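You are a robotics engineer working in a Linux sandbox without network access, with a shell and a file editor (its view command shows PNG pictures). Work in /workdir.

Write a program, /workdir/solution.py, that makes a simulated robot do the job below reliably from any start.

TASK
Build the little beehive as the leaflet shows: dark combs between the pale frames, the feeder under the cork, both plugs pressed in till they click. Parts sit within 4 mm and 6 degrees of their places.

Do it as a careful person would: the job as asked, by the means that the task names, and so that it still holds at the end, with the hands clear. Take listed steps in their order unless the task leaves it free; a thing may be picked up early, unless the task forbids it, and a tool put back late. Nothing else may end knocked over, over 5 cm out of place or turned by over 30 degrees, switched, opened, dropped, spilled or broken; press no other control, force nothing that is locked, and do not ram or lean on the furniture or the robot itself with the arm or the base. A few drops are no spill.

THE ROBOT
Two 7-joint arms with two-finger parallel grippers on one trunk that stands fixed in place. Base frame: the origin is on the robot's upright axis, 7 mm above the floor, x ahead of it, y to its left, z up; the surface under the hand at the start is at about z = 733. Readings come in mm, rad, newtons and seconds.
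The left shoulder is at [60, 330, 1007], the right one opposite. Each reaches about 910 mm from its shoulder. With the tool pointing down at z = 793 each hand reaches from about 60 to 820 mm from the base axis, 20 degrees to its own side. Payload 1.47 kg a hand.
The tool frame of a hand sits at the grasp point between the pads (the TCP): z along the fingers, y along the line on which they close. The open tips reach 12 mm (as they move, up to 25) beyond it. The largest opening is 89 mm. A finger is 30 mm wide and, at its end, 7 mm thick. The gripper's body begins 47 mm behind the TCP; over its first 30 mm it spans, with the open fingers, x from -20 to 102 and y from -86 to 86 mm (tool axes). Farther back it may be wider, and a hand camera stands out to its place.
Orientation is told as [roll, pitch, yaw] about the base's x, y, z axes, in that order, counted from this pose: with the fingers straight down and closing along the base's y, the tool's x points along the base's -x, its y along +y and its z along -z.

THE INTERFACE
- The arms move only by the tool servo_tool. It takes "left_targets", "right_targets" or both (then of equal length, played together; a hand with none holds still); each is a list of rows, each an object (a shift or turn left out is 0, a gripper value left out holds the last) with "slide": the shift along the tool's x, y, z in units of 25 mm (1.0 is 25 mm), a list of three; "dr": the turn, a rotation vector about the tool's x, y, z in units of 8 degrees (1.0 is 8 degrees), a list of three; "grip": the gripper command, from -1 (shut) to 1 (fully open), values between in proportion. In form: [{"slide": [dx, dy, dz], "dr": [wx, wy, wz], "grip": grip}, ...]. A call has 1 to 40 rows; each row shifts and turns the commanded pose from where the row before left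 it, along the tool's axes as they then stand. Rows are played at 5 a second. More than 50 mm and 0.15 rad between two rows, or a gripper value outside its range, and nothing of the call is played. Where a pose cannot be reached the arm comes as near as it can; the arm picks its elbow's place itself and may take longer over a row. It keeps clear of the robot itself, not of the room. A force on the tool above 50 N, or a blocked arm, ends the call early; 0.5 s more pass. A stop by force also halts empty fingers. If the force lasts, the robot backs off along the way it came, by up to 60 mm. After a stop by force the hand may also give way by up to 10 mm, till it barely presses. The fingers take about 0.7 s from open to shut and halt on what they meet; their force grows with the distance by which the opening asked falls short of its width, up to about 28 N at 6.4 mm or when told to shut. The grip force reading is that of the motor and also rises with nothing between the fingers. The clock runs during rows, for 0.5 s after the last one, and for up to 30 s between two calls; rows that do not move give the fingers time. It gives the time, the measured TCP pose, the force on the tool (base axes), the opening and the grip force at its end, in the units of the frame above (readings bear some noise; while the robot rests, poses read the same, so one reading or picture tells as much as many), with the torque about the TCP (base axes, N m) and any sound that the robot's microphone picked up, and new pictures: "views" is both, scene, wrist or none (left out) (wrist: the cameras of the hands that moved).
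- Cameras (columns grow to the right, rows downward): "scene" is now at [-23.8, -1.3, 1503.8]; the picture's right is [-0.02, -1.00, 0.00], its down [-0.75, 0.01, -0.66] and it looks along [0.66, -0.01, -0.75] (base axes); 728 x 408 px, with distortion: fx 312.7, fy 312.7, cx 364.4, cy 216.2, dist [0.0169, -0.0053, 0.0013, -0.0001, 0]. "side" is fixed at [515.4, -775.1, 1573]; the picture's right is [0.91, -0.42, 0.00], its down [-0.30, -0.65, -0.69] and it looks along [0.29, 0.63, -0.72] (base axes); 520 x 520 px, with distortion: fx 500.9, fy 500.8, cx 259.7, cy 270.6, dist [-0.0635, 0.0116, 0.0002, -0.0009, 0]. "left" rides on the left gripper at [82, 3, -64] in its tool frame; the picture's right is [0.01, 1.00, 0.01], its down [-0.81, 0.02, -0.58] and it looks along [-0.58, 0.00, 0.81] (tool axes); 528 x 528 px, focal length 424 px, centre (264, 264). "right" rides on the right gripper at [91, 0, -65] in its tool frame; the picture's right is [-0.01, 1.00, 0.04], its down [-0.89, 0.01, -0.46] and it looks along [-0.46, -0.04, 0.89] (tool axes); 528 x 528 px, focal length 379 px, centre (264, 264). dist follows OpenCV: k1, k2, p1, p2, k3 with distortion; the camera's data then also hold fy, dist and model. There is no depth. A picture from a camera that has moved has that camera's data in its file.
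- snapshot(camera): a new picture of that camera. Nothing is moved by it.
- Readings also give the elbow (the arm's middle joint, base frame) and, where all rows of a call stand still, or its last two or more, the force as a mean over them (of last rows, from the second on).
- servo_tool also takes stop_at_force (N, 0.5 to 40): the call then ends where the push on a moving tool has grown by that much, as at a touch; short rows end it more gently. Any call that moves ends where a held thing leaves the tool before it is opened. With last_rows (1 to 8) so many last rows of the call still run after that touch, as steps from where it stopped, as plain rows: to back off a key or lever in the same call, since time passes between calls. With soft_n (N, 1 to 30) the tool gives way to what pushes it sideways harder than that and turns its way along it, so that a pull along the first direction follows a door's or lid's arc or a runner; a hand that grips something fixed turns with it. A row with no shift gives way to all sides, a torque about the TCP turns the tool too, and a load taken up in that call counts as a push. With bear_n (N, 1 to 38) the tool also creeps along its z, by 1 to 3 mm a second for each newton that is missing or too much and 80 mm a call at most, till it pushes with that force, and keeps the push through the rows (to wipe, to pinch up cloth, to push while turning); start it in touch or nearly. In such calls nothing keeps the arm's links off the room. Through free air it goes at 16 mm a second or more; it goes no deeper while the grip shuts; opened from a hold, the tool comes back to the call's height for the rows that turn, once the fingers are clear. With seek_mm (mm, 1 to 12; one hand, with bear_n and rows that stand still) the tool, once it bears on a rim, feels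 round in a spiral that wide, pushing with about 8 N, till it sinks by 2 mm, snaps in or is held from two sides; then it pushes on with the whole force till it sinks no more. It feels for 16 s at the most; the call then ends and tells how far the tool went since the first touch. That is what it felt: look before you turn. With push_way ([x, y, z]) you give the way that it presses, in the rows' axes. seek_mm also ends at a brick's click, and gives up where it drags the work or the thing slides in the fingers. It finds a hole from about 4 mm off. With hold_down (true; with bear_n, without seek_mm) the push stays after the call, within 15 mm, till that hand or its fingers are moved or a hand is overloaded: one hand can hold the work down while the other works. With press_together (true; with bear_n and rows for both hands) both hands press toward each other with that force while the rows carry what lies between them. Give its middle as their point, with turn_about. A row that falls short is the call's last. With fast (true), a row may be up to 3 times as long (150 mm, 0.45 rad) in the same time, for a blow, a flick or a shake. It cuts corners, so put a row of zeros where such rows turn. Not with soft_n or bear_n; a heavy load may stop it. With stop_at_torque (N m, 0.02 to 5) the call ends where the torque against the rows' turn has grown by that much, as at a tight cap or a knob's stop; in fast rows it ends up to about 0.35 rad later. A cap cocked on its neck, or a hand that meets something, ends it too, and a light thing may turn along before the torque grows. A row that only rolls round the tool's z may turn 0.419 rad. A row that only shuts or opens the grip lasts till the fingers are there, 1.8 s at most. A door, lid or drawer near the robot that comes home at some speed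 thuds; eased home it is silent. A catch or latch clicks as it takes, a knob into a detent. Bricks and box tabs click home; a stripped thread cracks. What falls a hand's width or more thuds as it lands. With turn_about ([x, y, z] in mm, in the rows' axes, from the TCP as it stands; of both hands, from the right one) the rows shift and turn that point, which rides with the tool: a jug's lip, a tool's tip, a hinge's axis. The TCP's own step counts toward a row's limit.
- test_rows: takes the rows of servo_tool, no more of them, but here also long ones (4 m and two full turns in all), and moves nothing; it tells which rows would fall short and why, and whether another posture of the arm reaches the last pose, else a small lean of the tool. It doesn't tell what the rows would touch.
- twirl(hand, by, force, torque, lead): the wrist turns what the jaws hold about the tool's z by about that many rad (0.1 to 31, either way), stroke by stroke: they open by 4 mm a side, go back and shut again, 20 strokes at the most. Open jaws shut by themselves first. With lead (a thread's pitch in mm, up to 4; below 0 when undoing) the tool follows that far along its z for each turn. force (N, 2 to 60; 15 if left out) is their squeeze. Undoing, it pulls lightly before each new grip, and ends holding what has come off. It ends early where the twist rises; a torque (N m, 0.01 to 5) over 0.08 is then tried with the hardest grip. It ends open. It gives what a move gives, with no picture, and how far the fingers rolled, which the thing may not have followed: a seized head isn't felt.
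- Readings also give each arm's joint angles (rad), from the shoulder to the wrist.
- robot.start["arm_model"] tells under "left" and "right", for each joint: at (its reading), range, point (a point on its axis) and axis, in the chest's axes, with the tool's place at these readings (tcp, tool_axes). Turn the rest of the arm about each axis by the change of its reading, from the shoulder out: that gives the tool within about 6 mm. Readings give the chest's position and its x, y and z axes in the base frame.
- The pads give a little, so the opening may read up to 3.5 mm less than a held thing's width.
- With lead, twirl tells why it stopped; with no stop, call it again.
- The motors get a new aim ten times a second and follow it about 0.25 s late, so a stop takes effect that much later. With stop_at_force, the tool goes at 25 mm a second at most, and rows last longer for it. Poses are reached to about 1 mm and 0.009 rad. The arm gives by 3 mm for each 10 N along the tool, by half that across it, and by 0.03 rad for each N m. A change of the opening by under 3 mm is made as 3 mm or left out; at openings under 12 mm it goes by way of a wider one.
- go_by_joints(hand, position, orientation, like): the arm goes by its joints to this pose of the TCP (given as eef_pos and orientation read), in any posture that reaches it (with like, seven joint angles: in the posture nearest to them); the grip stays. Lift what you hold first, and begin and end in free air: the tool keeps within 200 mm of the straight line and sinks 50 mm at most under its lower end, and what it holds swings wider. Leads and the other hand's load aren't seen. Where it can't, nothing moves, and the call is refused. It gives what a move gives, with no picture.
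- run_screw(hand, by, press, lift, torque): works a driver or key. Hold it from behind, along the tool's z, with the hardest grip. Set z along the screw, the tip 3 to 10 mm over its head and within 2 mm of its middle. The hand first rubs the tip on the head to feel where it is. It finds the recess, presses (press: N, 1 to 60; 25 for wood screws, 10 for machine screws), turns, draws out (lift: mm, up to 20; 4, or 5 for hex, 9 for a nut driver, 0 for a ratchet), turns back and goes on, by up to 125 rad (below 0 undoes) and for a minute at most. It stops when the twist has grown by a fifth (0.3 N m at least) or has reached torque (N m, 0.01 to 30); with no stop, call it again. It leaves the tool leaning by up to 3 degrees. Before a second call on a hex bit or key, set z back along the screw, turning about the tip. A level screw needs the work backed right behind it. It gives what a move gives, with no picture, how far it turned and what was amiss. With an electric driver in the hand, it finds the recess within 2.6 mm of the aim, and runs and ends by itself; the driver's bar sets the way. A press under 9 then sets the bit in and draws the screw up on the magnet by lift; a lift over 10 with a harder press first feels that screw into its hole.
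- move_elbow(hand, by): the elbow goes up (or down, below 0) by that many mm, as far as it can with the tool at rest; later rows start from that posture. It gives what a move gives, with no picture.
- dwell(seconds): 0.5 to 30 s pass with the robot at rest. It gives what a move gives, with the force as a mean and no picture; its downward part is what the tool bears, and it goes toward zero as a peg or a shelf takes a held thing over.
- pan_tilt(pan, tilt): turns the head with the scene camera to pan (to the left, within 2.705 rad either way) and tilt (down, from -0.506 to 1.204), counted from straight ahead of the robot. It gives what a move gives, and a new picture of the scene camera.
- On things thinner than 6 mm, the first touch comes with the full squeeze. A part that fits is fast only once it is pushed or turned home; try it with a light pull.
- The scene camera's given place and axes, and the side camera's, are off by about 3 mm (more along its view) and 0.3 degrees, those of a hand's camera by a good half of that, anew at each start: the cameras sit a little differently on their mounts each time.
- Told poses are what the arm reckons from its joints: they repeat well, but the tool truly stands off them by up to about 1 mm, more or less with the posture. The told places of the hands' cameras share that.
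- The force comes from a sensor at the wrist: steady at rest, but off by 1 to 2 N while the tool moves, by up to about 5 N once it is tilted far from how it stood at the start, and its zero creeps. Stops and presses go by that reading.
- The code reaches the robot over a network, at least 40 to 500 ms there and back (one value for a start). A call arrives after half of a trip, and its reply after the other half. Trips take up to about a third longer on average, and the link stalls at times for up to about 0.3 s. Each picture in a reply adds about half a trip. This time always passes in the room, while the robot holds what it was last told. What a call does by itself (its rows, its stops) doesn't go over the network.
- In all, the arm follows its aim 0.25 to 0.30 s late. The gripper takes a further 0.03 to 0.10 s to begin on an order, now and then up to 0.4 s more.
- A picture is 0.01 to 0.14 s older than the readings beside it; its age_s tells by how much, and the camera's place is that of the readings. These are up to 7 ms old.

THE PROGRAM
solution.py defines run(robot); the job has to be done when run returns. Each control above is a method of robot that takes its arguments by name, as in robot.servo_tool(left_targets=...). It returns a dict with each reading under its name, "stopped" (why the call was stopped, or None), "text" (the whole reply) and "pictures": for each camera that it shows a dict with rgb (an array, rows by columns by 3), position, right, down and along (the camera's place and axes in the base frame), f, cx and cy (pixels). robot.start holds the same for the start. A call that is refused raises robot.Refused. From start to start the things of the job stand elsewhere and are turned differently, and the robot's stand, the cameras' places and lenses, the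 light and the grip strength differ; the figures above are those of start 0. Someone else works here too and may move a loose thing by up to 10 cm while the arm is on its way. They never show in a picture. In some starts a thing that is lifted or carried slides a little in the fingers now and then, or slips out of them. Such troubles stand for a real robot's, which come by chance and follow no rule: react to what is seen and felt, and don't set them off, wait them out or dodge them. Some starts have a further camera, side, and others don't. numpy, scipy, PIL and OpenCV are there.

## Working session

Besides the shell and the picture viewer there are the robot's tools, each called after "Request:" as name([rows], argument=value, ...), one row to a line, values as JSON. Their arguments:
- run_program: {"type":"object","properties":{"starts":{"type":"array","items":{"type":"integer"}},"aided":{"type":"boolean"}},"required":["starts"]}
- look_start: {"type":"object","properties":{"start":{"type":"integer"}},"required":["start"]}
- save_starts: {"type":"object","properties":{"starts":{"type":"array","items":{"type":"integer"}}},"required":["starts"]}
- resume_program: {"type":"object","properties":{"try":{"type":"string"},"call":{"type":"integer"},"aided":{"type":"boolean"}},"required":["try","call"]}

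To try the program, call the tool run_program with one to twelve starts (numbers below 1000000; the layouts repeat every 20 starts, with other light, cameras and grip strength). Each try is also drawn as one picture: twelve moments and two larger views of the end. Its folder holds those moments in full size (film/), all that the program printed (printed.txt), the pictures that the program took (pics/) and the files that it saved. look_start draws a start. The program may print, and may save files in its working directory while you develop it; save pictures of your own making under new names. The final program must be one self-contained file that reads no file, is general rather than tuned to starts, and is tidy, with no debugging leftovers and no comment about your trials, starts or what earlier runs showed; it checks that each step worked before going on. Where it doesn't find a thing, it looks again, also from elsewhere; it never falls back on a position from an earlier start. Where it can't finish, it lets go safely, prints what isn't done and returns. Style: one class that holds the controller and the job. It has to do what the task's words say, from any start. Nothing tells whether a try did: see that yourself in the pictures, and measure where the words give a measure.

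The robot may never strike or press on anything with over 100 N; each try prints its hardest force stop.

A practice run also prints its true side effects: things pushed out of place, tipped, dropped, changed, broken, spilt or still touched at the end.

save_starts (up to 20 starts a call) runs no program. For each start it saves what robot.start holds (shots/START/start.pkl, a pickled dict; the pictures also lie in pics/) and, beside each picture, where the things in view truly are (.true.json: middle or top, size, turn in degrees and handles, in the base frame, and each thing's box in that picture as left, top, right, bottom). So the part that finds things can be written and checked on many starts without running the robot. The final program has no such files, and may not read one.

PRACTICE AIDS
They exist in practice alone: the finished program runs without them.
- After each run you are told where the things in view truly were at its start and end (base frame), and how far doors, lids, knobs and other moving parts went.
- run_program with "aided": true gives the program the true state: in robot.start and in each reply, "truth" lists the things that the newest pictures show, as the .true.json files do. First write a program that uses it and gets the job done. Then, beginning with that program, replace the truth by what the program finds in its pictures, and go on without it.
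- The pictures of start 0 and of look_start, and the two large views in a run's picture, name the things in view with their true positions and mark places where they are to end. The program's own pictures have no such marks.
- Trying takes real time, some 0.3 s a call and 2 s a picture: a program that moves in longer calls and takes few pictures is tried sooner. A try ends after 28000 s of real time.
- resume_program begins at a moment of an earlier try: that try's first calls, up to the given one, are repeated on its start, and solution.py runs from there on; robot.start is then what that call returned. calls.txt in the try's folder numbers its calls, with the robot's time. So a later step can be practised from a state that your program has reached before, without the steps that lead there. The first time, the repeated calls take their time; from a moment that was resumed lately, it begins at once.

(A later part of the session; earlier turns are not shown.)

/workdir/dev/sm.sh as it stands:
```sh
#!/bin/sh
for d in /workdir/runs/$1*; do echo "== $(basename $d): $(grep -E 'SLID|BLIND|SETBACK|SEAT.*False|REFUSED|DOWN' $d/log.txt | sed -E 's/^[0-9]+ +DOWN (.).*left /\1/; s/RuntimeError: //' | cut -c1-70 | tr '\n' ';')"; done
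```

Request:
run_program(starts=[0,2,5,6,8,9,10,11,13,14], aided=true)

```text
start 0: the program ran to its end; ended at 941 s after 681 calls; force stops 0; side effects: none; picture: runs/016_start0/film.png
truly, at the start (base frame, mm): hive floor middle [671.0, -22.0, 747.0], turned -78.0 degrees; yellow hive body middle [938.0, -317.0, 789.0], turned -149.0 degrees; pale wax frame middle [732.0, -404.0, 794.0], turned -81.0 degrees; dark comb frame middle [699.0, -194.0, 794.0], turned -81.0 degrees; dark comb frame middle [726.0, -362.0, 794.0], turned -81.0 degrees; dark comb frame middle [719.0, -320.0, 794.0], turned -81.0 degrees; pale wax frame middle [713.0, -278.0, 794.0], turned -81.0 degrees; green feeder middle [706.0, -236.0, 794.0], turned -81.0 degrees; crown board middle [854.0, 23.0, 742.0], turned -86.0 degrees; blue entrance slide middle [564.0, 221.0, 760.0], turned -81.0 degrees; zinc hive roof middle [747.0, 306.0, 765.0], turned -135.0 degrees; cork bung middle [501.0, 236.0, 742.0], turned 133.0 degrees; red cell plug middle [713.0, 137.0, 745.0], turned -71.0 degrees
truly, at the end (base frame, mm): hive floor middle [450.0, -14.0, 747.0], turned -77.0 degrees; yellow hive body middle [459.0, -12.0, 809.0], turned -77.0 degrees; pale wax frame middle [474.0, -59.0, 812.0], turned -77.0 degrees; dark comb frame middle [452.0, 36.0, 812.0], turned -77.0 degrees; dark comb frame middle [461.0, 4.0, 812.0], turned -77.0 degrees; dark comb frame middle [467.0, -27.0, 812.0], turned -77.0 degrees; pale wax frame middle [446.0, 67.0, 812.0], turned 103.0 degrees; green feeder middle [481.0, -90.0, 812.0], turned -77.0 degrees; crown board middle [435.0, -18.0, 871.0], turned -77.0 degrees; blue entrance slide middle [389.0, -28.0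, 780.0], turned 103.0 degrees; zinc hive roof middle [747.0, 306.0, 765.0], turned -135.0 degrees; cork bung middle [501.0, 236.0, 742.0], turned 133.0 degrees; red cell plug middle [713.0, 137.0, 745.0], turned -71.0 degrees
Setback: the slide is no longer where it was
Setback: the slide is no longer where it was
Setback: the dark 2 slipped out of the fingers
Setback: the dark 2 slipped out of the fingers
Setback: the crown did not go into its seat
Setback: the crown did not go into its seat
Setback: the crown did not go into its seat
Setback: the crown did not go into its seat
Not in place: crown, plug, cork, roof
t 941 real 863 calls 681 pics 186

start 2: the program ran to its end; ended at 773 s after 499 calls; force stops 0; side effects: none; picture: runs/016_start2/film.png
truly, at the start (base frame, mm): hive floor middle [551.0, 77.0, 755.0], turned -29.0 degrees; yellow hive body middle [871.0, -278.0, 797.0], turned 169.0 degrees; pale wax frame middle [660.0, -328.0, 803.0], turned -89.0 degrees; dark comb frame middle [656.0, -113.0, 803.0], turned -89.0 degrees; dark comb frame middle [659.0, -285.0, 803.0], turned -89.0 degrees; dark comb frame middle [658.0, -242.0, 803.0], turned -89.0 degrees; pale wax frame middle [658.0, -199.0, 803.0], turned -89.0 degrees; green feeder middle [657.0, -156.0, 803.0], turned -89.0 degrees; crown board middle [777.0, 58.0, 750.0], turned -107.0 degrees; blue entrance slide middle [579.0, 321.0, 768.0], turned -88.0 degrees; zinc hive roof middle [728.0, 374.0, 773.0], turned -79.0 degrees; cork bung middle [895.0, 265.0, 750.0], turned -81.0 degrees; red cell plug middle [539.0, 245.0, 753.0], turned 167.0 degrees
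truly, at the end (base frame, mm): hive floor middle [451.0, 1.0, 755.0], turned -29.0 degrees; yellow hive body middle [455.0, 8.0, 818.0], turned -30.0 degrees; pale wax frame middle [386.0, 54.0, 820.0], turned -29.0 degrees; dark comb frame middle [472.0, 4.0, 820.0], turned -30.0 degrees; dark comb frame middle [414.0, 37.0, 820.0], turned -30.0 degrees; dark comb frame middle [443.0, 20.0, 820.0], turned -30.0 degrees; pale wax frame middle [500.0, -13.0, 820.0], turned -30.0 degrees; green feeder middle [529.0, -27.0, 820.0], turned -30.0 degrees; crown board middle [458.0, 11.0, 878.0], turned -30.0 degrees; blue entrance slide middle [419.0, -55.0, 789.0], turned 150.0 degrees; zinc hive roof middle [728.0, 374.0, 773.0], turned -79.0 degrees; cork bung middle [529.0, -29.0, 881.0], turned -112.0 degrees; red cell plug middle [458.0, 11.0, 874.0], turned -163.0 degrees
Setback: the cork is no longer where it was
Not in place: cork, roof
t 773 real 753 calls 499 pics 148

start 5: the program ran to its end; ended at 734 s after 481 calls; force stops 0; side effects: none; picture: runs/016_start5/film.png
truly, at the start (base frame, mm): hive floor middle [593.0, -29.0, 744.0], turned -164.0 degrees; yellow hive body middle [916.0, -241.0, 786.0], turned 15.0 degrees; pale wax frame middle [700.0, -357.0, 791.0], turned -83.0 degrees; dark comb frame middle [675.0, -146.0, 791.0], turned -83.0 degrees; dark comb frame middle [695.0, -315.0, 791.0], turned -83.0 degrees; dark comb frame middle [690.0, -273.0, 791.0], turned -83.0 degrees; pale wax frame middle [685.0, -231.0, 791.0], turned -83.0 degrees; green feeder middle [680.0, -188.0, 791.0], turned -83.0 degrees; crown board middle [859.0, -26.0, 740.0], turned -87.0 degrees; blue entrance slide middle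 [556.0, 274.0, 757.0], turned -83.0 degrees; zinc hive roof middle [752.0, 338.0, 762.0], turned 131.0 degrees; cork bung middle [420.0, 219.0, 739.0], turned -19.0 degrees; red cell plug middle [494.0, 192.0, 742.0], turned -160.0 degrees
truly, at the end (base frame, mm): hive floor middle [469.0, 0.0, 744.0], turned -161.0 degrees; yellow hive body middle [472.0, -9.0, 806.0], turned -161.0 degrees; pale wax frame middle [427.0, -29.0, 809.0], turned -162.0 degrees; dark comb frame middle [459.0, -19.0, 809.0], turned -161.0 degrees; dark comb frame middle [519.0, 1.0, 809.0], turned 19.0 degrees; dark comb frame middle [489.0, -10.0, 809.0], turned 19.0 degrees; pale wax frame middle [550.0, 11.0, 809.0], turned -162.0 degrees; green feeder middle [397.0, -40.0, 809.0], turned -161.0 degrees; crown board middle [479.0, -11.0, 868.0], turned -161.0 degrees; blue entrance slide middle [449.0, 59.0, 777.0], turned 19.0 degrees; zinc hive roof middle [752.0, 338.0, 762.0], turned 131.0 degrees; cork bung middle [420.0, 219.0, 739.0], turned -19.0 degrees; red cell plug middle [494.0, 192.0, 742.0], turned -160.0 degrees
Setback: the crown did not go into its seat
Setback: the crown did not go into its seat
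Setback: the crown is no longer where it was
Setback: the crown is no longer where it was
Not in place: crown, plug, cork, roof
t 734 real 662 calls 481 pics 137

start 6: the program ran to its end; ended at 727 s after 471 calls; force stops 0; side effects: none; picture: runs/016_start6/film.png
truly, at the start (base frame, mm): hive floor middle [493.0, 142.0, 752.0], turned 77.0 degrees; yellow hive body middle [924.0, -176.0, 796.0], turned -68.0 degrees; pale wax frame middle [617.0, -301.0, 802.0], turned -90.0 degrees; dark comb frame middle [615.0, -74.0, 802.0], turned -90.0 degrees; dark comb frame middle [617.0, -255.0, 802.0], turned -90.0 degrees; dark comb frame middle [616.0, -210.0, 802.0], turned -90.0 degrees; pale wax frame middle [616.0, -165.0, 802.0], turned -90.0 degrees; green feeder middle [616.0, -119.0, 802.0], turned -90.0 degrees; crown board middle [727.0, 107.0, 747.0], turned -120.0 degrees; blue entrance slide middle [542.0, 347.0, 765.0], turned -90.0 degrees; zinc hive roof middle [718.0, 509.0, 770.0], turned 79.0 degrees; cork bung middle [488.0, 506.0, 746.0], turned -121.0 degrees; red cell plug middle [573.0, 398.0, 749.0], turned -3.0 degrees
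truly, at the end (base frame, mm): hive floor middle [417.0, 60.0, 752.0], turned 76.0 degrees; yellow hive body middle [407.0, 64.0, 818.0], turned 76.0 degrees; pale wax frame middle [415.0, 116.0, 821.0], turned -104.0 degrees; dark comb frame middle [407.0, 81.0, 821.0], turned 76.0 degrees; dark comb frame middle [398.0, 48.0, 821.0], turned 76.0 degrees; dark comb frame middle [390.0, 14.0, 821.0], turned -104.0 degrees; pale wax frame middle [382.0, -19.0, 821.0], turned -104.0 degrees; green feeder middle [422.0, 148.0, 821.0], turned -104.0 degrees; crown board middle [403.0, 66.0, 881.0], turned 76.0 degrees; blue entrance slide middle [483.0, 44.0, 787.0], turned -104.0 degrees; zinc hive roof middle [402.0, 64.0, 895.0], turned -104.0 degrees; cork bung middle [424.0, 149.0, 880.0], turned 136.0 degrees; red cell plug middle [403.0, 66.0, 877.0], turned -47.0 degrees
The hive is built.
t 727 real 669 calls 471 pics 143

start 8: the program ran to its end; ended at 821 s after 463 calls; force stops 0; side effects: none; picture: runs/016_start8/film.png
truly, at the start (base frame, mm): hive floor middle [629.0, -81.0, 754.0], turned -28.0 degrees; yellow hive body middle [897.0, -364.0, 797.0], turned 90.0 degrees; pale wax frame middle [727.0, -456.0, 803.0], turned -88.0 degrees; dark comb frame middle [721.0, -237.0, 803.0], turned -88.0 degrees; dark comb frame middle [726.0, -412.0, 803.0], turned -88.0 degrees; dark comb frame middle [725.0, -369.0, 803.0], turned -88.0 degrees; pale wax frame middle [724.0, -325.0, 803.0], turned -88.0 degrees; green feeder middle [722.0, -281.0, 803.0], turned -88.0 degrees; crown board middle [880.0, -113.0, 750.0], turned -80.0 degrees; blue entrance slide middle [640.0, 187.0, 768.0], turned -88.0 degrees;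 zinc hive roof middle [820.0, 271.0, 773.0], turned 67.0 degrees; cork bung middle [566.0, 168.0, 749.0], turned -18.0 degrees; red cell plug middle [656.0, 95.0, 752.0], turned 16.0 degrees
truly, at the end (base frame, mm): hive floor middle [508.0, -15.0, 754.0], turned -28.0 degrees; yellow hive body middle [513.0, -7.0, 818.0], turned -28.0 degrees; pale wax frame middle [442.0, 36.0, 821.0], turned -28.0 degrees; dark comb frame middle [500.0, 5.0, 821.0], turned -28.0 degrees; dark comb frame middle [530.0, -11.0, 821.0], turned 152.0 degrees; dark comb frame middle [470.0, 20.0, 821.0], turned -28.0 degrees; pale wax frame middle [560.0, -26.0, 821.0], turned 153.0 degrees; green feeder middle [588.0, -41.0, 821.0], turned -28.0 degrees; crown board middle [516.0, -3.0, 879.0], turned -28.0 degrees; blue entrance slide middle [477.0, -73.0, 789.0], turned 152.0 degrees; zinc hive roof middle [757.0, 85.0, 780.0], turned 109.0 degrees; cork bung middle [590.0, -42.0, 879.0], turned -16.0 degrees; red cell plug middle [516.0, -3.0, 876.0], turned -132.0 degrees
Setback: the roof slipped out of the fingers
Setback: the arm was stopped on its way
Setback: the arm was stopped on its way
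Setback: the arm was stopped on its way
ecent call last):
  File "solution.py", line 1385, in run
    try: b.build()
         ~~~~~~~^^
  File "solution.py", line 1320, in build
    self.park(self.busy)
    ~~~~~~~~~^^^^^^^^^^^
  File "solution.py", line 1038, in park
    self.travel(hand, postures(self.arms[hand], shift(250, side * 600, 1100) @ pointing(side * 50 * DEG))[0][0])
    ~~~~~~~~~~~^^^^^^^^^^^^^^^^^^^^^^^^^^^^^^^^^^^^^^^^^^^^^^^^^^^^^^^^^^^^^^^^^^^^^^^^^^^^^^^^^^^^^^^^^^^^^^^^^
  File "solution.py", line 1029, in travel
    raise RuntimeError("the arm was stopped on its way")
RuntimeError: the arm was stopped on its way

t 821 real 730 calls 463 pics 142

start 9: the program ran to its end; ended at 556 s after 331 calls; force stops 0; side effects: none; picture: runs/016_start9/film.png
truly, at the start (base frame, mm): hive floor middle [596.0, 50.0, 755.0], turned -177.0 degrees; yellow hive body middle [883.0, -218.0, 798.0], turned -101.0 degrees; pale wax frame middle [698.0, -328.0, 804.0], turned -85.0 degrees; dark comb frame middle [679.0, -106.0, 804.0], turned -85.0 degrees; dark comb frame middle [694.0, -284.0, 804.0], turned -85.0 degrees; dark comb frame middle [690.0, -239.0, 804.0], turned -85.0 degrees; pale wax frame middle [687.0, -195.0, 804.0], turned -85.0 degrees; green feeder middle [683.0, -151.0, 804.0], turned -85.0 degrees; crown board middle [819.0, 74.0, 750.0], turned -85.0 degrees; blue entrance slide middle [574.0, 305.0, 768.0], turned -85.0 degrees; zinc hive roof middle [753.0, 401.0, 773.0], turned -6.0 degrees; cork bung middle [540.0, 198.0, 749.0], turned 82.0 degrees; red cell plug middle [569.0, 364.0, 754.0], turned -85.0 degrees
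truly, at the end (base frame, mm): hive floor middle [435.0, 2.0, 755.0], turned -177.0 degrees; yellow hive body middle [436.0, -8.0, 820.0], turned -177.0 degrees; pale wax frame middle [521.0, -8.0, 823.0], turned 3.0 degrees; dark comb frame middle [679.0, -106.0, 804.0], turned -85.0 degrees; dark comb frame middle [694.0, -284.0, 804.0], turned -85.0 degrees; dark comb frame middle [690.0, -239.0, 804.0], turned -85.0 degrees; pale wax frame middle [687.0, -195.0, 804.0], turned -85.0 degrees; green feeder middle [683.0, -151.0, 804.0], turned -85.0 degrees; crown board middle [819.0, 74.0, 750.0], turned -85.0 degrees; blue entrance slide middle [433.0, 68.0, 790.0], turned 3.0 degrees; zinc hive roof middle [753.0, 401.0, 773.0], turned -6.0 degrees; cork bung middle [540.0, 198.0, 749.0], turned 82.0 degrees; red cell plug middle [569.0, 364.0, 754.0], turned -85.0 degrees
Setback: the pale 1 is no longer where it was
Setback: the dark 1 was not found
Setback: the dark 1 was not found
Setback: the dark 1 was not found
Setback: the arm found no free way
Not in place: dark 1, dark 2, dark 3, pale 2, feeder, crown, plug, cork, roof
t 556 real 478 calls 331 pics 127

start 10: the program ran to its end; ended at 176 s after 98 calls; force stops 0; side effects: none; picture: runs/016_start10/film.png
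truly, at the start (base frame, mm): hive floor middle [529.0, 32.0, 760.0], turned -112.0 degrees; yellow hive body middle [832.0, -346.0, 803.0], turned -23.0 degrees; pale wax frame middle [587.0, -418.0, 808.0], turned -96.0 degrees; dark comb frame middle [610.0, -200.0, 808.0], turned -96.0 degrees; dark comb frame middle [592.0, -375.0, 808.0], turned -96.0 degrees; dark comb frame middle [597.0, -331.0, 808.0], turned -96.0 degrees; pale wax frame middle [601.0, -288.0, 808.0], turned -96.0 degrees; green feeder middle [606.0, -244.0, 808.0], turned -96.0 degrees; crown board middle [723.0, 5.0, 755.0], turned -105.0 degrees; blue entrance slide middle [585.0, 231.0, 773.0], turned -96.0 degrees; zinc hive roof middle [769.0, 355.0, 778.0], turned 55.0 degrees; cork bung middle [365.0, 116.0, 754.0], turned 34.0 degrees; red cell plug middle [591.0, 284.0, 759.0], turned -96.0 degrees
truly, at the end (base frame, mm): hive floor middle [483.0, 14.0, 760.0], turned -112.0 degrees; yellow hive body middle [1031.0, -342.0, 803.0], turned -18.0 degrees; pale wax frame middle [587.0, -418.0, 808.0], turned -96.0 degrees; dark comb frame middle [610.0, -200.0, 808.0], turned -96.0 degrees; dark comb frame middle [592.0, -375.0, 808.0], turned -96.0 degrees; dark comb frame middle [597.0, -331.0, 808.0], turned -96.0 degrees; pale wax frame middle [601.0, -288.0, 808.0], turned -96.0 degrees; green feeder middle [606.0, -244.0, 808.0], turned -96.0 degrees; crown board middle [723.0, 5.0, 755.0], turned -105.0 degrees; blue entrance slide middle [585.0, 231.0, 773.0], turned -96.0 degrees; zinc hive roof middle [769.0, 355.0, 778.0], turned 55.0 degrees; cork bung middle [365.0, 116.0, 754.0], turned 34.0 degrees; red cell plug middle [591.0, 284.0, 759.0], turned -96.0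 degrees
Setback: the body slipped out of the fingers
Setback: no hand can take the body
Setback: no hand can take the body
Setback: no hand can take the body
Not in place: body, slide, pale 1, dark 1, dark 2, dark 3, pale 2, feeder, crown, plug, cork, roof
t 176 real 206 calls 98 pics 39

start 11: the program ran to its end; ended at 757 s after 496 calls; force stops 0; side effects: none; picture: runs/016_start11/film.png
truly, at the start (base frame, mm): hive floor middle [588.0, -40.0, 756.0], turned 53.0 degrees; yellow hive body middle [800.0, -522.0, 799.0], turned 135.0 degrees; pale wax frame middle [578.0, -470.0, 805.0], turned -101.0 degrees; dark comb frame middle [621.0, -252.0, 805.0], turned -101.0 degrees; dark comb frame middle [587.0, -426.0, 805.0], turned -101.0 degrees; dark comb frame middle [595.0, -383.0, 805.0], turned -101.0 degrees; pale wax frame middle [604.0, -339.0, 805.0], turned -101.0 degrees; green feeder middle [613.0, -296.0, 805.0], turned -101.0 degrees; crown board middle [826.0, -149.0, 751.0], turned -97.0 degrees; blue entrance slide middle [636.0, 181.0, 769.0], turned -101.0 degrees; zinc hive roof middle [869.0, 218.0, 774.0], turned -104.0 degrees; cork bung middle [576.0, 181.0, 751.0], turned 169.0 degrees; red cell plug middle [689.0, 165.0, 754.0], turned 26.0 degrees
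truly, at the end (base frame, mm): hive floor middle [487.0, -20.0, 756.0], turned 52.0 degrees; yellow hive body middle [479.0, -15.0, 821.0], turned 52.0 degrees; pale wax frame middle [506.0, 28.0, 823.0], turned -128.0 degrees; dark comb frame middle [486.0, 2.0, 823.0], turned -129.0 degrees; dark comb frame middle [465.0, -25.0, 823.0], turned -128.0 degrees; dark comb frame middle [445.0, -51.0, 823.0], turned -128.0 degrees; pale wax frame middle [423.0, -78.0, 823.0], turned 52.0 degrees; green feeder middle [527.0, 54.0, 823.0], turned 52.0 degrees; crown board middle [477.0, -11.0, 882.0], turned 51.0 degrees; blue entrance slide middle [539.0, -61.0, 791.0], turned -128.0 degrees; zinc hive roof middle [869.0, 219.0, 774.0], turned -104.0 degrees; cork bung middle [529.0, 55.0, 882.0], turned -107.0 degrees; red cell plug middle [477.0, -12.0, 880.0], turned -72.0 degrees
Setback: the body is no longer where it was
Setback: the fingers missed the roof
Setback: the fingers missed the roof
Setback: the fingers missed the roof
Setback: the fingers missed the roof
Not in place: roof
t 757 real 695 calls 496 pics 152

start 13: the program ran to its end; ended at 657 s after 434 calls; force stops 0; side effects: none; picture: runs/016_start13/film.png
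truly, at the start (base frame, mm): hive floor middle [481.0, -39.0, 748.0], turned 95.0 degrees; yellow hive body middle [811.0, -411.0, 792.0], turned -76.0 degrees; pale wax frame middle [605.0, -430.0, 798.0], turned -97.0 degrees; dark comb frame middle [631.0, -204.0, 798.0], turned -97.0 degrees; dark comb frame middle [610.0, -385.0, 798.0], turned -97.0 degrees; dark comb frame middle [615.0, -339.0, 798.0], turned -97.0 degrees; pale wax frame middle [621.0, -294.0, 798.0], turned -97.0 degrees; green feeder middle [626.0, -249.0, 798.0], turned -97.0 degrees; crown board middle [709.0, -46.0, 743.0], turned -174.0 degrees; blue entrance slide middle [611.0, 222.0, 762.0], turned -97.0 degrees; zinc hive roof middle [815.0, 368.0, 767.0], turned 180.0 degrees; cork bung middle [517.0, 160.0, 742.0], turned 24.0 degrees; red cell plug middle [624.0, 156.0, 745.0], turned -14.0 degrees
truly, at the end (base frame, mm): hive floor middle [466.0, -16.0, 748.0], turned 95.0 degrees; yellow hive body middle [456.0, -18.0, 814.0], turned 95.0 degrees; pale wax frame middle [446.0, 34.0, 817.0], turned 95.0 degrees; dark comb frame middle [456.0, -70.0, 817.0], turned -85.0 degrees; dark comb frame middle [453.0, -36.0, 817.0], turned -85.0 degrees; dark comb frame middle [450.0, -1.0, 817.0], turned 94.0 degrees; pale wax frame middle [459.0, -105.0, 817.0], turned -85.0 degrees; green feeder middle [444.0, 68.0, 817.0], turned 95.0 degrees; crown board middle [452.0, -19.0, 878.0], turned 95.0 degrees; blue entrance slide middle [534.0, -11.0, 784.0], turned -85.0 degrees; zinc hive roof middle [451.0, -20.0, 892.0], turned -86.0 degrees; cork bung middle [445.0, 67.0, 877.0], turned -31.0 degrees; red cell plug middle [452.0, -19.0, 876.0], turned -158.0 degrees
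The hive is built.
t 657 real 645 calls 434 pics 131

start 14: the program ran to its end; ended at 639 s after 382 calls; force stops 0; side effects: none; picture: runs/016_start14/film.png
truly, at the start (base frame, mm): hive floor middle [572.0, 41.0, 748.0], turned 66.0 degrees; yellow hive body middle [891.0, -330.0, 793.0], turned -64.0 degrees; pale wax frame middle [602.0, -365.0, 799.0], turned -94.0 degrees; dark comb frame middle [620.0, -138.0, 799.0], turned -94.0 degrees; dark comb frame middle [606.0, -319.0, 799.0], turned -94.0 degrees; dark comb frame middle [609.0, -274.0, 799.0], turned -94.0 degrees; pale wax frame middle [613.0, -228.0, 799.0], turned -94.0 degrees; green feeder middle [616.0, -183.0, 799.0], turned -94.0 degrees; crown board middle [814.0, 45.0, 744.0], turned -96.0 degrees; blue entrance slide middle [582.0, 287.0, 762.0], turned -94.0 degrees; zinc hive roof middle [776.0, 319.0, 767.0], turned -99.0 degrees; cork bung middle [493.0, 452.0, 743.0], turned 31.0 degrees; red cell plug middle [517.0, 224.0, 746.0], turned -65.0 degrees
truly, at the end (base frame, mm): hive floor middle [450.0, 31.0, 748.0], turned 65.0 degrees; yellow hive body middle [440.0, 34.0, 815.0], turned 65.0 degrees; pale wax frame middle [456.0, 84.0, 818.0], turned -115.0 degrees; dark comb frame middle [413.0, -11.0, 818.0], turned -115.0 degrees; dark comb frame middle [428.0, 21.0, 818.0], turned -115.0 degrees; dark comb frame middle [443.0, 52.0, 818.0], turned -115.0 degrees; pale wax frame middle [400.0, -42.0, 818.0], turned 65.0 degrees; green feeder middle [472.0, 115.0, 818.0], turned -115.0 degrees; crown board middle [814.0, 45.0, 744.0], turned -96.0 degrees; blue entrance slide middle [511.0, 3.0, 784.0], turned -115.0 degrees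; zinc hive roof middle [776.0, 319.0, 767.0], turned -99.0 degrees; cork bung middle [493.0, 452.0, 743.0], turned 31.0 degrees; red cell plug middle [517.0, 224.0, 746.0], turned -65.0 degrees
Setback: no hand can take the feeder
Setback: no hand can take the feeder
Setback: no hand can take the feeder
Not in place: feeder, crown, plug, cork, roof
t 639 real 572 calls 382 pics 114
```

```bash
cd /workdir && sh dev/sm.sh 016
```

```text
== 016_start0: 74 SLID body [-5.4 0 6.2 0.3 -0.2 0.1];b-0.8;102 SLID slide [-3.1 1.3 0.4 0.2 0.2 -0.4];106 SLID slide [0.8 0.9 2.9 0.3 2.6 0.8];s1.3;120 SEAT slide False [-3.1 -2.5 7 0.6 1.1 1];130 SETBACK the slide is no longer where it was;142 SETBACK the slide is no longer where it was;161 SLID slide [1.8 1.6 5.4 1.3 1.5 0.4];s2.0;p7.6;d5.1;253 SETBACK the dark 2 slipped out of the fingers;271 SETBACK the dark 2 slipped out of the fingers;d3.2;d17.7;d4.5;357 SLID pale 2 [-1.5 0.8 3.7 0.1 0.6 -0.1];p15.1;p1.1;387 SLID feeder [-2.1 -0.9 1.6 0.1 -0.9 0.1];f13.5;f13.1;f13.5;f2.1;c7.2;c6.1;c7.1;c7.1;c6.9;c7.2;c6.5;c6.7;c7.1;c7.3;479 SETBACK the crown did not go into its seat;c6.8;c7.0;c6.0;c7.4;c6.9;c7.6;c7.7;c6.9;c7.5;c7.6;546 SETBACK the crown did not go into its seat;570 SLID crown [-0.8 0.3 1.6 -0.5 -1.9 0];c6.7;c7.1;c6.5;c7.0;c6.3;c6.4;c6.9;c6.9;c6.8;c6.4;611 SETBACK the crown did not go into its seat;630 SLID crown [0.7 -1.2 2.4 -0.3 -3.7 -0.1];c6.9;c7.0;c6.8;c6.8;c6.9;c7.0;c6.6;c6.8;c6.6;c6.5;676 SETBACK the crown did not go into its seat;
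== 016_start10: 72 SETBACK the body slipped out of the fingers;89 SETBACK no hand can take the body;93 SETBACK no hand can take the body;97 SETBACK no hand can take the body;
== 016_start11: 63 SETBACK the body is no longer where it was;b1.0;124 SLID slide [-3.3 0.3 1.7 -0.1 1.1 0];s25.8;s26.4;s-0.6;167 SLID pale 1 [-0.3 0 -1.5 -0.2 2.1 -0.2];p7.1;d17.1;d4.6;d4.6;d16.2;d17.1;d16.7;d4.8;p5.9;f1.3;c0.2;395 SLID plug [-2.9 0.6 3.6 3.1 2.3 0];p8.7;c7.4;454 SETBACK the fingers missed the roof;467 SETBACK the fingers missed the roof;480 SETBACK the fingers missed the roof;493 SETBACK the fingers missed the roof;
== 016_start13: 72 REFUSED go_by_joints it found no way there; nothing moved;73 REFUSED go_by_joints it found no way there; nothing moved;75 REFUSED go_by_joints it found no way there; nothing moved;b-1.4;s0.5;141 SLID pale 1 [-0.8 0.6 3.8 -1.1 0.3 0.2];p3.7;d3.4;d4.5;228 BLIND dark 3 [0 0 0 0 0 0];231 BLIND dark 3 [0 0 0 0 0 0];d17.0;d4.1;p4.4;f2.5;325 SLID crown [0.1 -0.2 5.1 0.3 -0.1 -0.2];c1.5;p3.8;386 SLID cork [-0.8 0.2 1.6 1.2 1.9 0];c7.2;r-0.0;
== 016_start14: b2.7;104 SLID slide [-0.9 -0.2 3.3 -0.1 0.9 0.1];s-0.9;136 SLID pale 1 [0 0.5 10.6 0.3 0.4 -0.1];p13.5;p-1.4;d16.6;d16.7;d16.7;d4.1;196 REFUSED go_by_joints it found no way there; nothing moved;198 REFUSED go_by_joints it found no way there; nothing moved;200 REFUSED go_by_joints it found no way there; nothing moved;d16.4;d16.9;d16.3;d4.2;d16.0;d16.1;d16.3;d3.9;p14.0;p14.4;p2.4;344 SLID feeder [-0.7 0.1 2.4 -0.4 -1.1 0];f12.9;f12.8;f-0.3;369 SEAT feeder False [-0.7 -0.3 -3.8 -0.4 -0.1 0.1];373 SETBACK no hand can take the feeder;377 SETBACK no hand can take the feeder;381 SETBACK no hand can take the feeder;
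== 016_start2: 75 SLID body [-3.9 0 6.1 0.3 3.4 0.2];b-2.0;107 SLID slide [-1.8 -0.3 1.1 0.2 1.9 0.2];s-0.7;p6.4;d16.5;d17.1;d16.1;d16.5;d16.4;d16.6;d4.5;d5.2;d16.4;d16.1;d4.3;p5.0;f1.8;c0.2;386 SLID plug [-2.9 -0.3 3.1 0.4 1.1 0];p9.9;c2.9;442 SLID cork [-1.7 0 2.6 0.8 -2.1 0];c7.3;455 SEAT cork False [0.6 -0.1 7.6 -0.8 0.3 0];c8.6;486 SEAT cork False [1.3 -0.5 7.3 -0.2 -0.2 0];496 SETBACK the cork is no longer where it was;
== 016_start5: 71 REFUSED go_by_joints it found no way there; nothing moved;72 REFUSED go_by_joints it found no way there; nothing moved;b0.6;105 SLID slide [6.8 -0.6 -3.9 0.3 -3 0.3];s30.7;s30.7;s29.8;s30.6;s2.7;158 SLID pale 1 [0.1 0.3 2.6 0.6 0 0];161 SLID pale 1 [-0.3 -0.1 -2.9 -0.6 -0.6 0];p7.2;d7.3;d10.1;d5.3;p15.9;p4.3;317 SLID feeder [-0.5 -0.1 5.9 0.1 -1.5 0.3];f-0.4;c6.7;c6.6;c6.6;c6.3;c7.5;c6.2;c6.4;c6.6;c6.4;c6.5;394 SETBACK the crown did not go into its seat;c6.4;c5.8;c6.0;c5.7;c6.0;c6.0;c5.7;c4.2;c6.6;c5.1;458 SETBACK the crown did not go into its seat;471 SETBACK the crown is no longer where it was;480 SETBACK the crown is no longer where it was;
== 016_start6: b0.2;s26.4;s26.3;s-1.9;p18.2;p6.9;d5.4;d4.0;d17.7;d4.6;p2.7;f1.8;c1.5;348 SEAT crown False [-1.9 0.2 3.6 -0.2 1.5 -0.4];c1.0;p4.4;c7.2;r-0.5;
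== 016_start8: 71 REFUSED go_by_joints it found no way there; nothing moved;72 REFUSED go_by_joints it found no way there; nothing moved;b-0.0;104 SLID slide [-1.1 1 7.2 -0.2 2.3 -0.1];s30.6;115 SLID slide [1.2 0 5 -0.1 1.2 -0.1];s25.2;s-1.5;151 SLID pale 1 [-1.5 0.3 7.1 0.7 0.1 -0.2];p-0.9;178 SLID dark 1 [2.8 0.2 6.2 0.7 -1.2 -0.1];d17.0;d16.9;d0.9;219 SLID dark 2 [2.8 0.4 0.3 -1.1 -0.2 -0.3];d14.5;224 SLID dark 2 [-1.3 -0.1 2.1 0.2 -4.3 -0.1];d1.1;d4.9;p5.3;f1.4;346 SLID crown [-1.6 -0.4 2.3 -0.9 0.4 -0.3];c-0.1;p4.0;c7.1;436 SETBACK the roof slipped out of the fingers;444 SETBACK the arm was stopped on its way;453 SETBACK the arm was stopped on its way;462 SETBACK the arm was stopped on its way;
== 016_start9: 75 SLID body [-1.6 -0.1 5.1 -0.4 0.3 0];b-0.9;s-0.1;130 SETBACK the pale 1 is no longer where it was;p6.6;211 SETBACK the dark 1 was not found;263 SETBACK the dark 1 was not found;313 SETBACK the dark 1 was not found;320 REFUSED go_by_joints it found no way there; nothing moved;322 REFUSED go_by_joints it found no way there; nothing moved;324 REFUSED go_by_joints it found no way there; nothing moved;327 REFUSED go_by_joints it found no way there; nothing moved;330 REFUSED go_by_joints it found no way there; nothing moved;330 SETBACK the arm found no free way;
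```

```bash
cd /workdir && wc -l src/* && cat src/10_geometry.py src/20_arm.py src/25_solids.py
```

```text
   88 src/10_geometry.py
   81 src/20_arm.py
   44 src/25_solids.py
  147 src/30_parts.py
   68 src/35_grips.py
  196 src/40_vision.py
   36 src/50_builder.py
  240 src/55_seeing.py
  140 src/60_moving.py
   96 src/65_planning.py
  104 src/70_handling.py
   86 src/80_job.py
 1326 total
"""Builds the little beehive: floor, body, entrance slide, frames, feeder, crown board, plugs, roof.

Parts are found by fitting edge models to the pictures of the hand cameras. Lengths are in mm, angles
in rad, and poses are 4 x 4 matrices in the base frame unless a name says otherwise.
"""
import functools
import itertools
from types import SimpleNamespace

import cv2
import numpy as np
from scipy import fft
from scipy.spatial.transform import Rotation

HANDS = ("left", "right")
DEG = np.pi / 180


# ---------------------------------------------------------------- poses

def shift(x=0.0, y=0.0, z=0.0):
    pose = np.eye(4)
    pose[:3, 3] = x, y, z
    return pose


def turn(x=0.0, y=0.0, z=0.0):
    """The turn by a rotation vector."""
    pose = np.eye(4)
    pose[:3, :3] = cv2.Rodrigues(np.array([x, y, z], float))[0]
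    return pose


def twist(six):
    return shift(*six[:3]) @ turn(*six[3:6])


def flat(x, y, z, yaw=0.0):
    return shift(x, y, z) @ turn(z=yaw)


def inverse(pose):
    return np.linalg.inv(pose)


def apply(pose, points):
    return np.asarray(points, float) @ pose[:3, :3].T + pose[:3, 3]


def rotvec(pose):
    return Rotation.from_matrix(pose[:3, :3]).as_rotvec()


def yaw_of(pose):
    return np.arctan2(pose[1, 0] - pose[0, 1], pose[0, 0] + pose[1, 1])


def tilt_of(pose):
    return np.arccos(np.clip(pose[2, 2], -1, 1))


def wrap(angle):
    return (angle + np.pi) % (2 * np.pi) - np.pi


def norm(vectors):
    return np.linalg.norm(vectors, axis=-1)


def apart(first, second):
    """Distance and angle between two poses."""
    return norm(first[:3, 3] - second[:3, 3]), norm(rotvec(inverse(first) @ second))


def between(first, second, share):
    pose = first @ turn(*share * rotvec(inverse(first) @ second))
    pose[:3, 3] += share * (second[:3, 3] - first[:3, 3])
    return pose


TOOL_DOWN = np.diag([-1.0, 1.0, -1.0, 1.0])


def pointing(heading, lean=0.0):
    """Tool axes with the camera on the side of `heading` and the fingers leaning out that way."""
    return turn(z=heading + np.pi) @ turn(y=lean) @ TOOL_DOWN


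# ---------------------------------------------------------------- arms

def spin(axis, angles):
    """Rotation matrices about y (axis 1) or z (axis 2)."""
    i, j = (axis + 1) % 3, (axis + 2) % 3
    result = np.zeros(np.shape(angles) + (3, 3))
    result[..., axis, axis] = 1
    result[..., i, i] = result[..., j, j] = np.cos(angles)
    result[..., j, i] = np.sin(angles)
    result[..., i, j] = -np.sin(angles)
    return result


def make_arm(model, chest):
    """The links of an arm, whose joints turn about z and y in turn when all of them read zero."""
    pose, points, signs = np.eye(4), [], []
    for at, point, axis in zip(model["at"], np.array(model["point"]), np.array(model["axis"])):
        points.append(apply(pose, point))
        signs.append(np.sign(np.sum(pose[:3, :3] @ axis)))
        pose = pose @ shift(*point) @ turn(*-at * axis / norm(axis)) @ shift(*-point)
    in_plane = np.array([1.0, 0.0, 1.0])
    return SimpleNamespace(
        shoulder=points[0] + chest, signs=np.array(signs), limits=np.array(model["range"]),
        upper=(points[3] - points[0]) * in_plane, fore=(points[4] - points[3]) * in_plane,
        hand=(apply(pose, model["tcp"]) - points[4]) * in_plane,
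        tool=np.round(pose[:3, :3] @ np.array(model["tool_axes"]).T))


def forward(arm, joints):
    """For rows of joint angles: the tool poses, and the middles of balls that cover the arm."""
    angles = np.atleast_2d(joints) * arm.signs
    frames = list(itertools.accumulate((spin(2 - k % 2, angles[:, k]) for k in range(7)), np.matmul))
    elbow = arm.shoulder + frames[2] @ arm.upper
    bend = elbow + frames[3] @ (arm.fore * [1, 0, 0.2])
    wrist = elbow + frames[3] @ arm.fore
    tools = np.tile(np.eye(4), (len(angles), 1, 1))
    tools[:, :3, :3] = frames[6] @ arm.tool
    tools[:, :3, 3] = wrist + frames[5] @ arm.hand
    balls = [(arm.shoulder + elbow) / 2, elbow] + [bend + (wrist - bend) * k / 4 for k in range(5)]
    balls += [wrist + frames[5] @ [0, side, 0] for side in (-30, 30)]
    balls += [wrist + frames[5] @ (arm.hand * [1, 0, k]) for k in (0, 0.2, 0.4)]
    return tools, np.stack(balls, axis=1)


ARM_BALLS = np.array([70, 75, 60, 52, 52, 55, 52, 50, 50, 52, 48, 48.0])


def postures(arm, tool, margin=0.1):
    """The joint angles that reach a tool pose, with a cost for each, the easiest first."""
    q7 = np.tile(np.arange(-3.0, 3.0, 0.025), 2)
    branch = np.repeat([1, -1], len(q7) // 2)
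    frame6 = tool[:3, :3] @ arm.tool.T @ spin(2, -q7)
    reach = tool[:3, 3] - frame6 @ arm.hand - arm.shoulder
    upper, fore = norm(arm.upper), norm(arm.fore)
    cosine = (norm(reach) ** 2 - upper ** 2 - fore ** 2) / (2 * upper * fore)
    bend = np.arccos(np.clip(cosine, -1, 1))
    q4 = bend + np.arctan2(arm.upper[0], arm.upper[2]) - np.arctan2(arm.fore[0], arm.fore[2])
    in4 = spin(1, -q4) @ arm.upper + arm.fore
    in6 = np.einsum("nij,ni->nj", frame6, reach)
    ratio = in4[:, 2] / np.hypot(in6[:, 0], in6[:, 2])
    q6 = branch * np.arccos(np.clip(ratio, -1, 1)) - np.arctan2(in6[:, 0], in6[:, 2])
    in5 = np.einsum("nij,nj->ni", spin(1, q6), in6)
    q5 = np.arctan2(0, in4[:, 0]) - np.arctan2(in5[:, 1], in5[:, 0])
    frame3 = frame6 @ spin(1, -q6) @ spin(2, -q5) @ spin(1, -q4)
    q1 = np.arctan2(frame3[:, 1, 2], frame3[:, 0, 2])
    q2 = np.arccos(np.clip(frame3[:, 2, 2], -1, 1))
    q3 = np.arctan2(frame3[:, 2, 1], -frame3[:, 2, 0])
    back = np.abs(q3) > np.pi / 2
    q1, q2, q3 = q1 + np.pi * back, np.where(back, -q2, q2), q3 + np.pi * back
    joints = wrap(np.stack([q1, q2, q3, q4, q5, q6, q7], axis=1)) * arm.signs
    room = np.minimum(joints - arm.limits[:, 0], arm.limits[:, 1] - joints).min(axis=1)
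    swivel = np.arcsin(np.clip(frame3[:, 2, 1], -1, 1))
    level = np.cross([0, 0, 1], reach)
    elbow_up = np.sum(frame3[:, :, 1] * level, axis=1) / norm(level)
    cost = (swivel ** 2 + 2 * (1 - elbow_up) + 0.25 * joints[:, 4] ** 2 + 0.15 * joints[:, 2] ** 2
            + 12 * np.maximum(0.45 - room, 0) ** 2 + 6 * np.maximum(0.7 - bend, 0) ** 2)
    good = np.flatnonzero((bend > 2 * margin) & (np.abs(ratio) < 1) & (room > margin) & (elbow_up > 0.2))
    order = good[np.argsort(cost[good])]
    return joints[order], cost[order]



# ---------------------------------------------------------------- solids made of boxes

def unhidden(eye, points, solids):
    """Which points the eye sees past the solids, each a pose and its boxes."""
    def crossed(start, rays, boxes):
        ends = (boxes[:, :, :, None] - start[:, None]) / (rays.T + 1e-9)
        enter, leave = ends.min(axis=1).max(axis=1), ends.max(axis=1).min(axis=1)
        return ((enter < leave) & (enter < 1) & (leave > 0)).any(axis=0)

    seen = np.ones(len(points), bool)
    for pose, boxes in solids:
        back = np.linalg.inv(pose)
        start, rays = apply(back, eye), (points - eye) @ back[:3, :3].T
        near = seen & crossed(start, rays, bounds(boxes)[None])
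        if near.any():
            seen[near] = ~crossed(start, rays[near], boxes + [[0.3], [-0.3]])
    return seen


def bounds(boxes):
    return np.array([boxes[:, 0].min(axis=0), boxes[:, 1].max(axis=0)])


def separation(poses, boxes, other_pose, other_boxes):
    """For each of a solid's poses, at least how far it stays from another solid (below zero: overlap)."""
    relative = inverse(other_pose) @ np.reshape(poses, (-1, 4, 4))
    own = relative[:, :3, :3].transpose(0, 2, 1)
    crossed = np.cross(own[:, :, None], np.eye(3)).reshape(-1, 9, 3) + 1e-9
    axes = np.hstack([own, np.broadcast_to(np.eye(3), own.shape), crossed / norm(crossed)[..., None]])
    axes = axes.transpose(0, 2, 1)
    middles = (boxes.mean(axis=1) @ own + relative[:, None, :3, 3]) @ axes
    radii = (boxes[:, 1] - boxes[:, 0]) / 2 @ np.abs(own @ axes)
    other_middles = other_boxes.mean(axis=1) @ axes
    other_radii = (other_boxes[:, 1] - other_boxes[:, 0]) / 2 @ np.abs(axes)
    gaps = np.abs(middles[:, :, None] - other_middles[:, None]) - radii[:, :, None] - other_radii[:, None]
    return gaps.max(axis=3).min(axis=(1, 2))


def distance(points, pose, boxes):
    """How far points lie outside a solid."""
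    local = apply(inverse(pose), points)[..., None, :]
    return norm(local - np.clip(local, boxes[:, 0], boxes[:, 1])).min(axis=-1)
```

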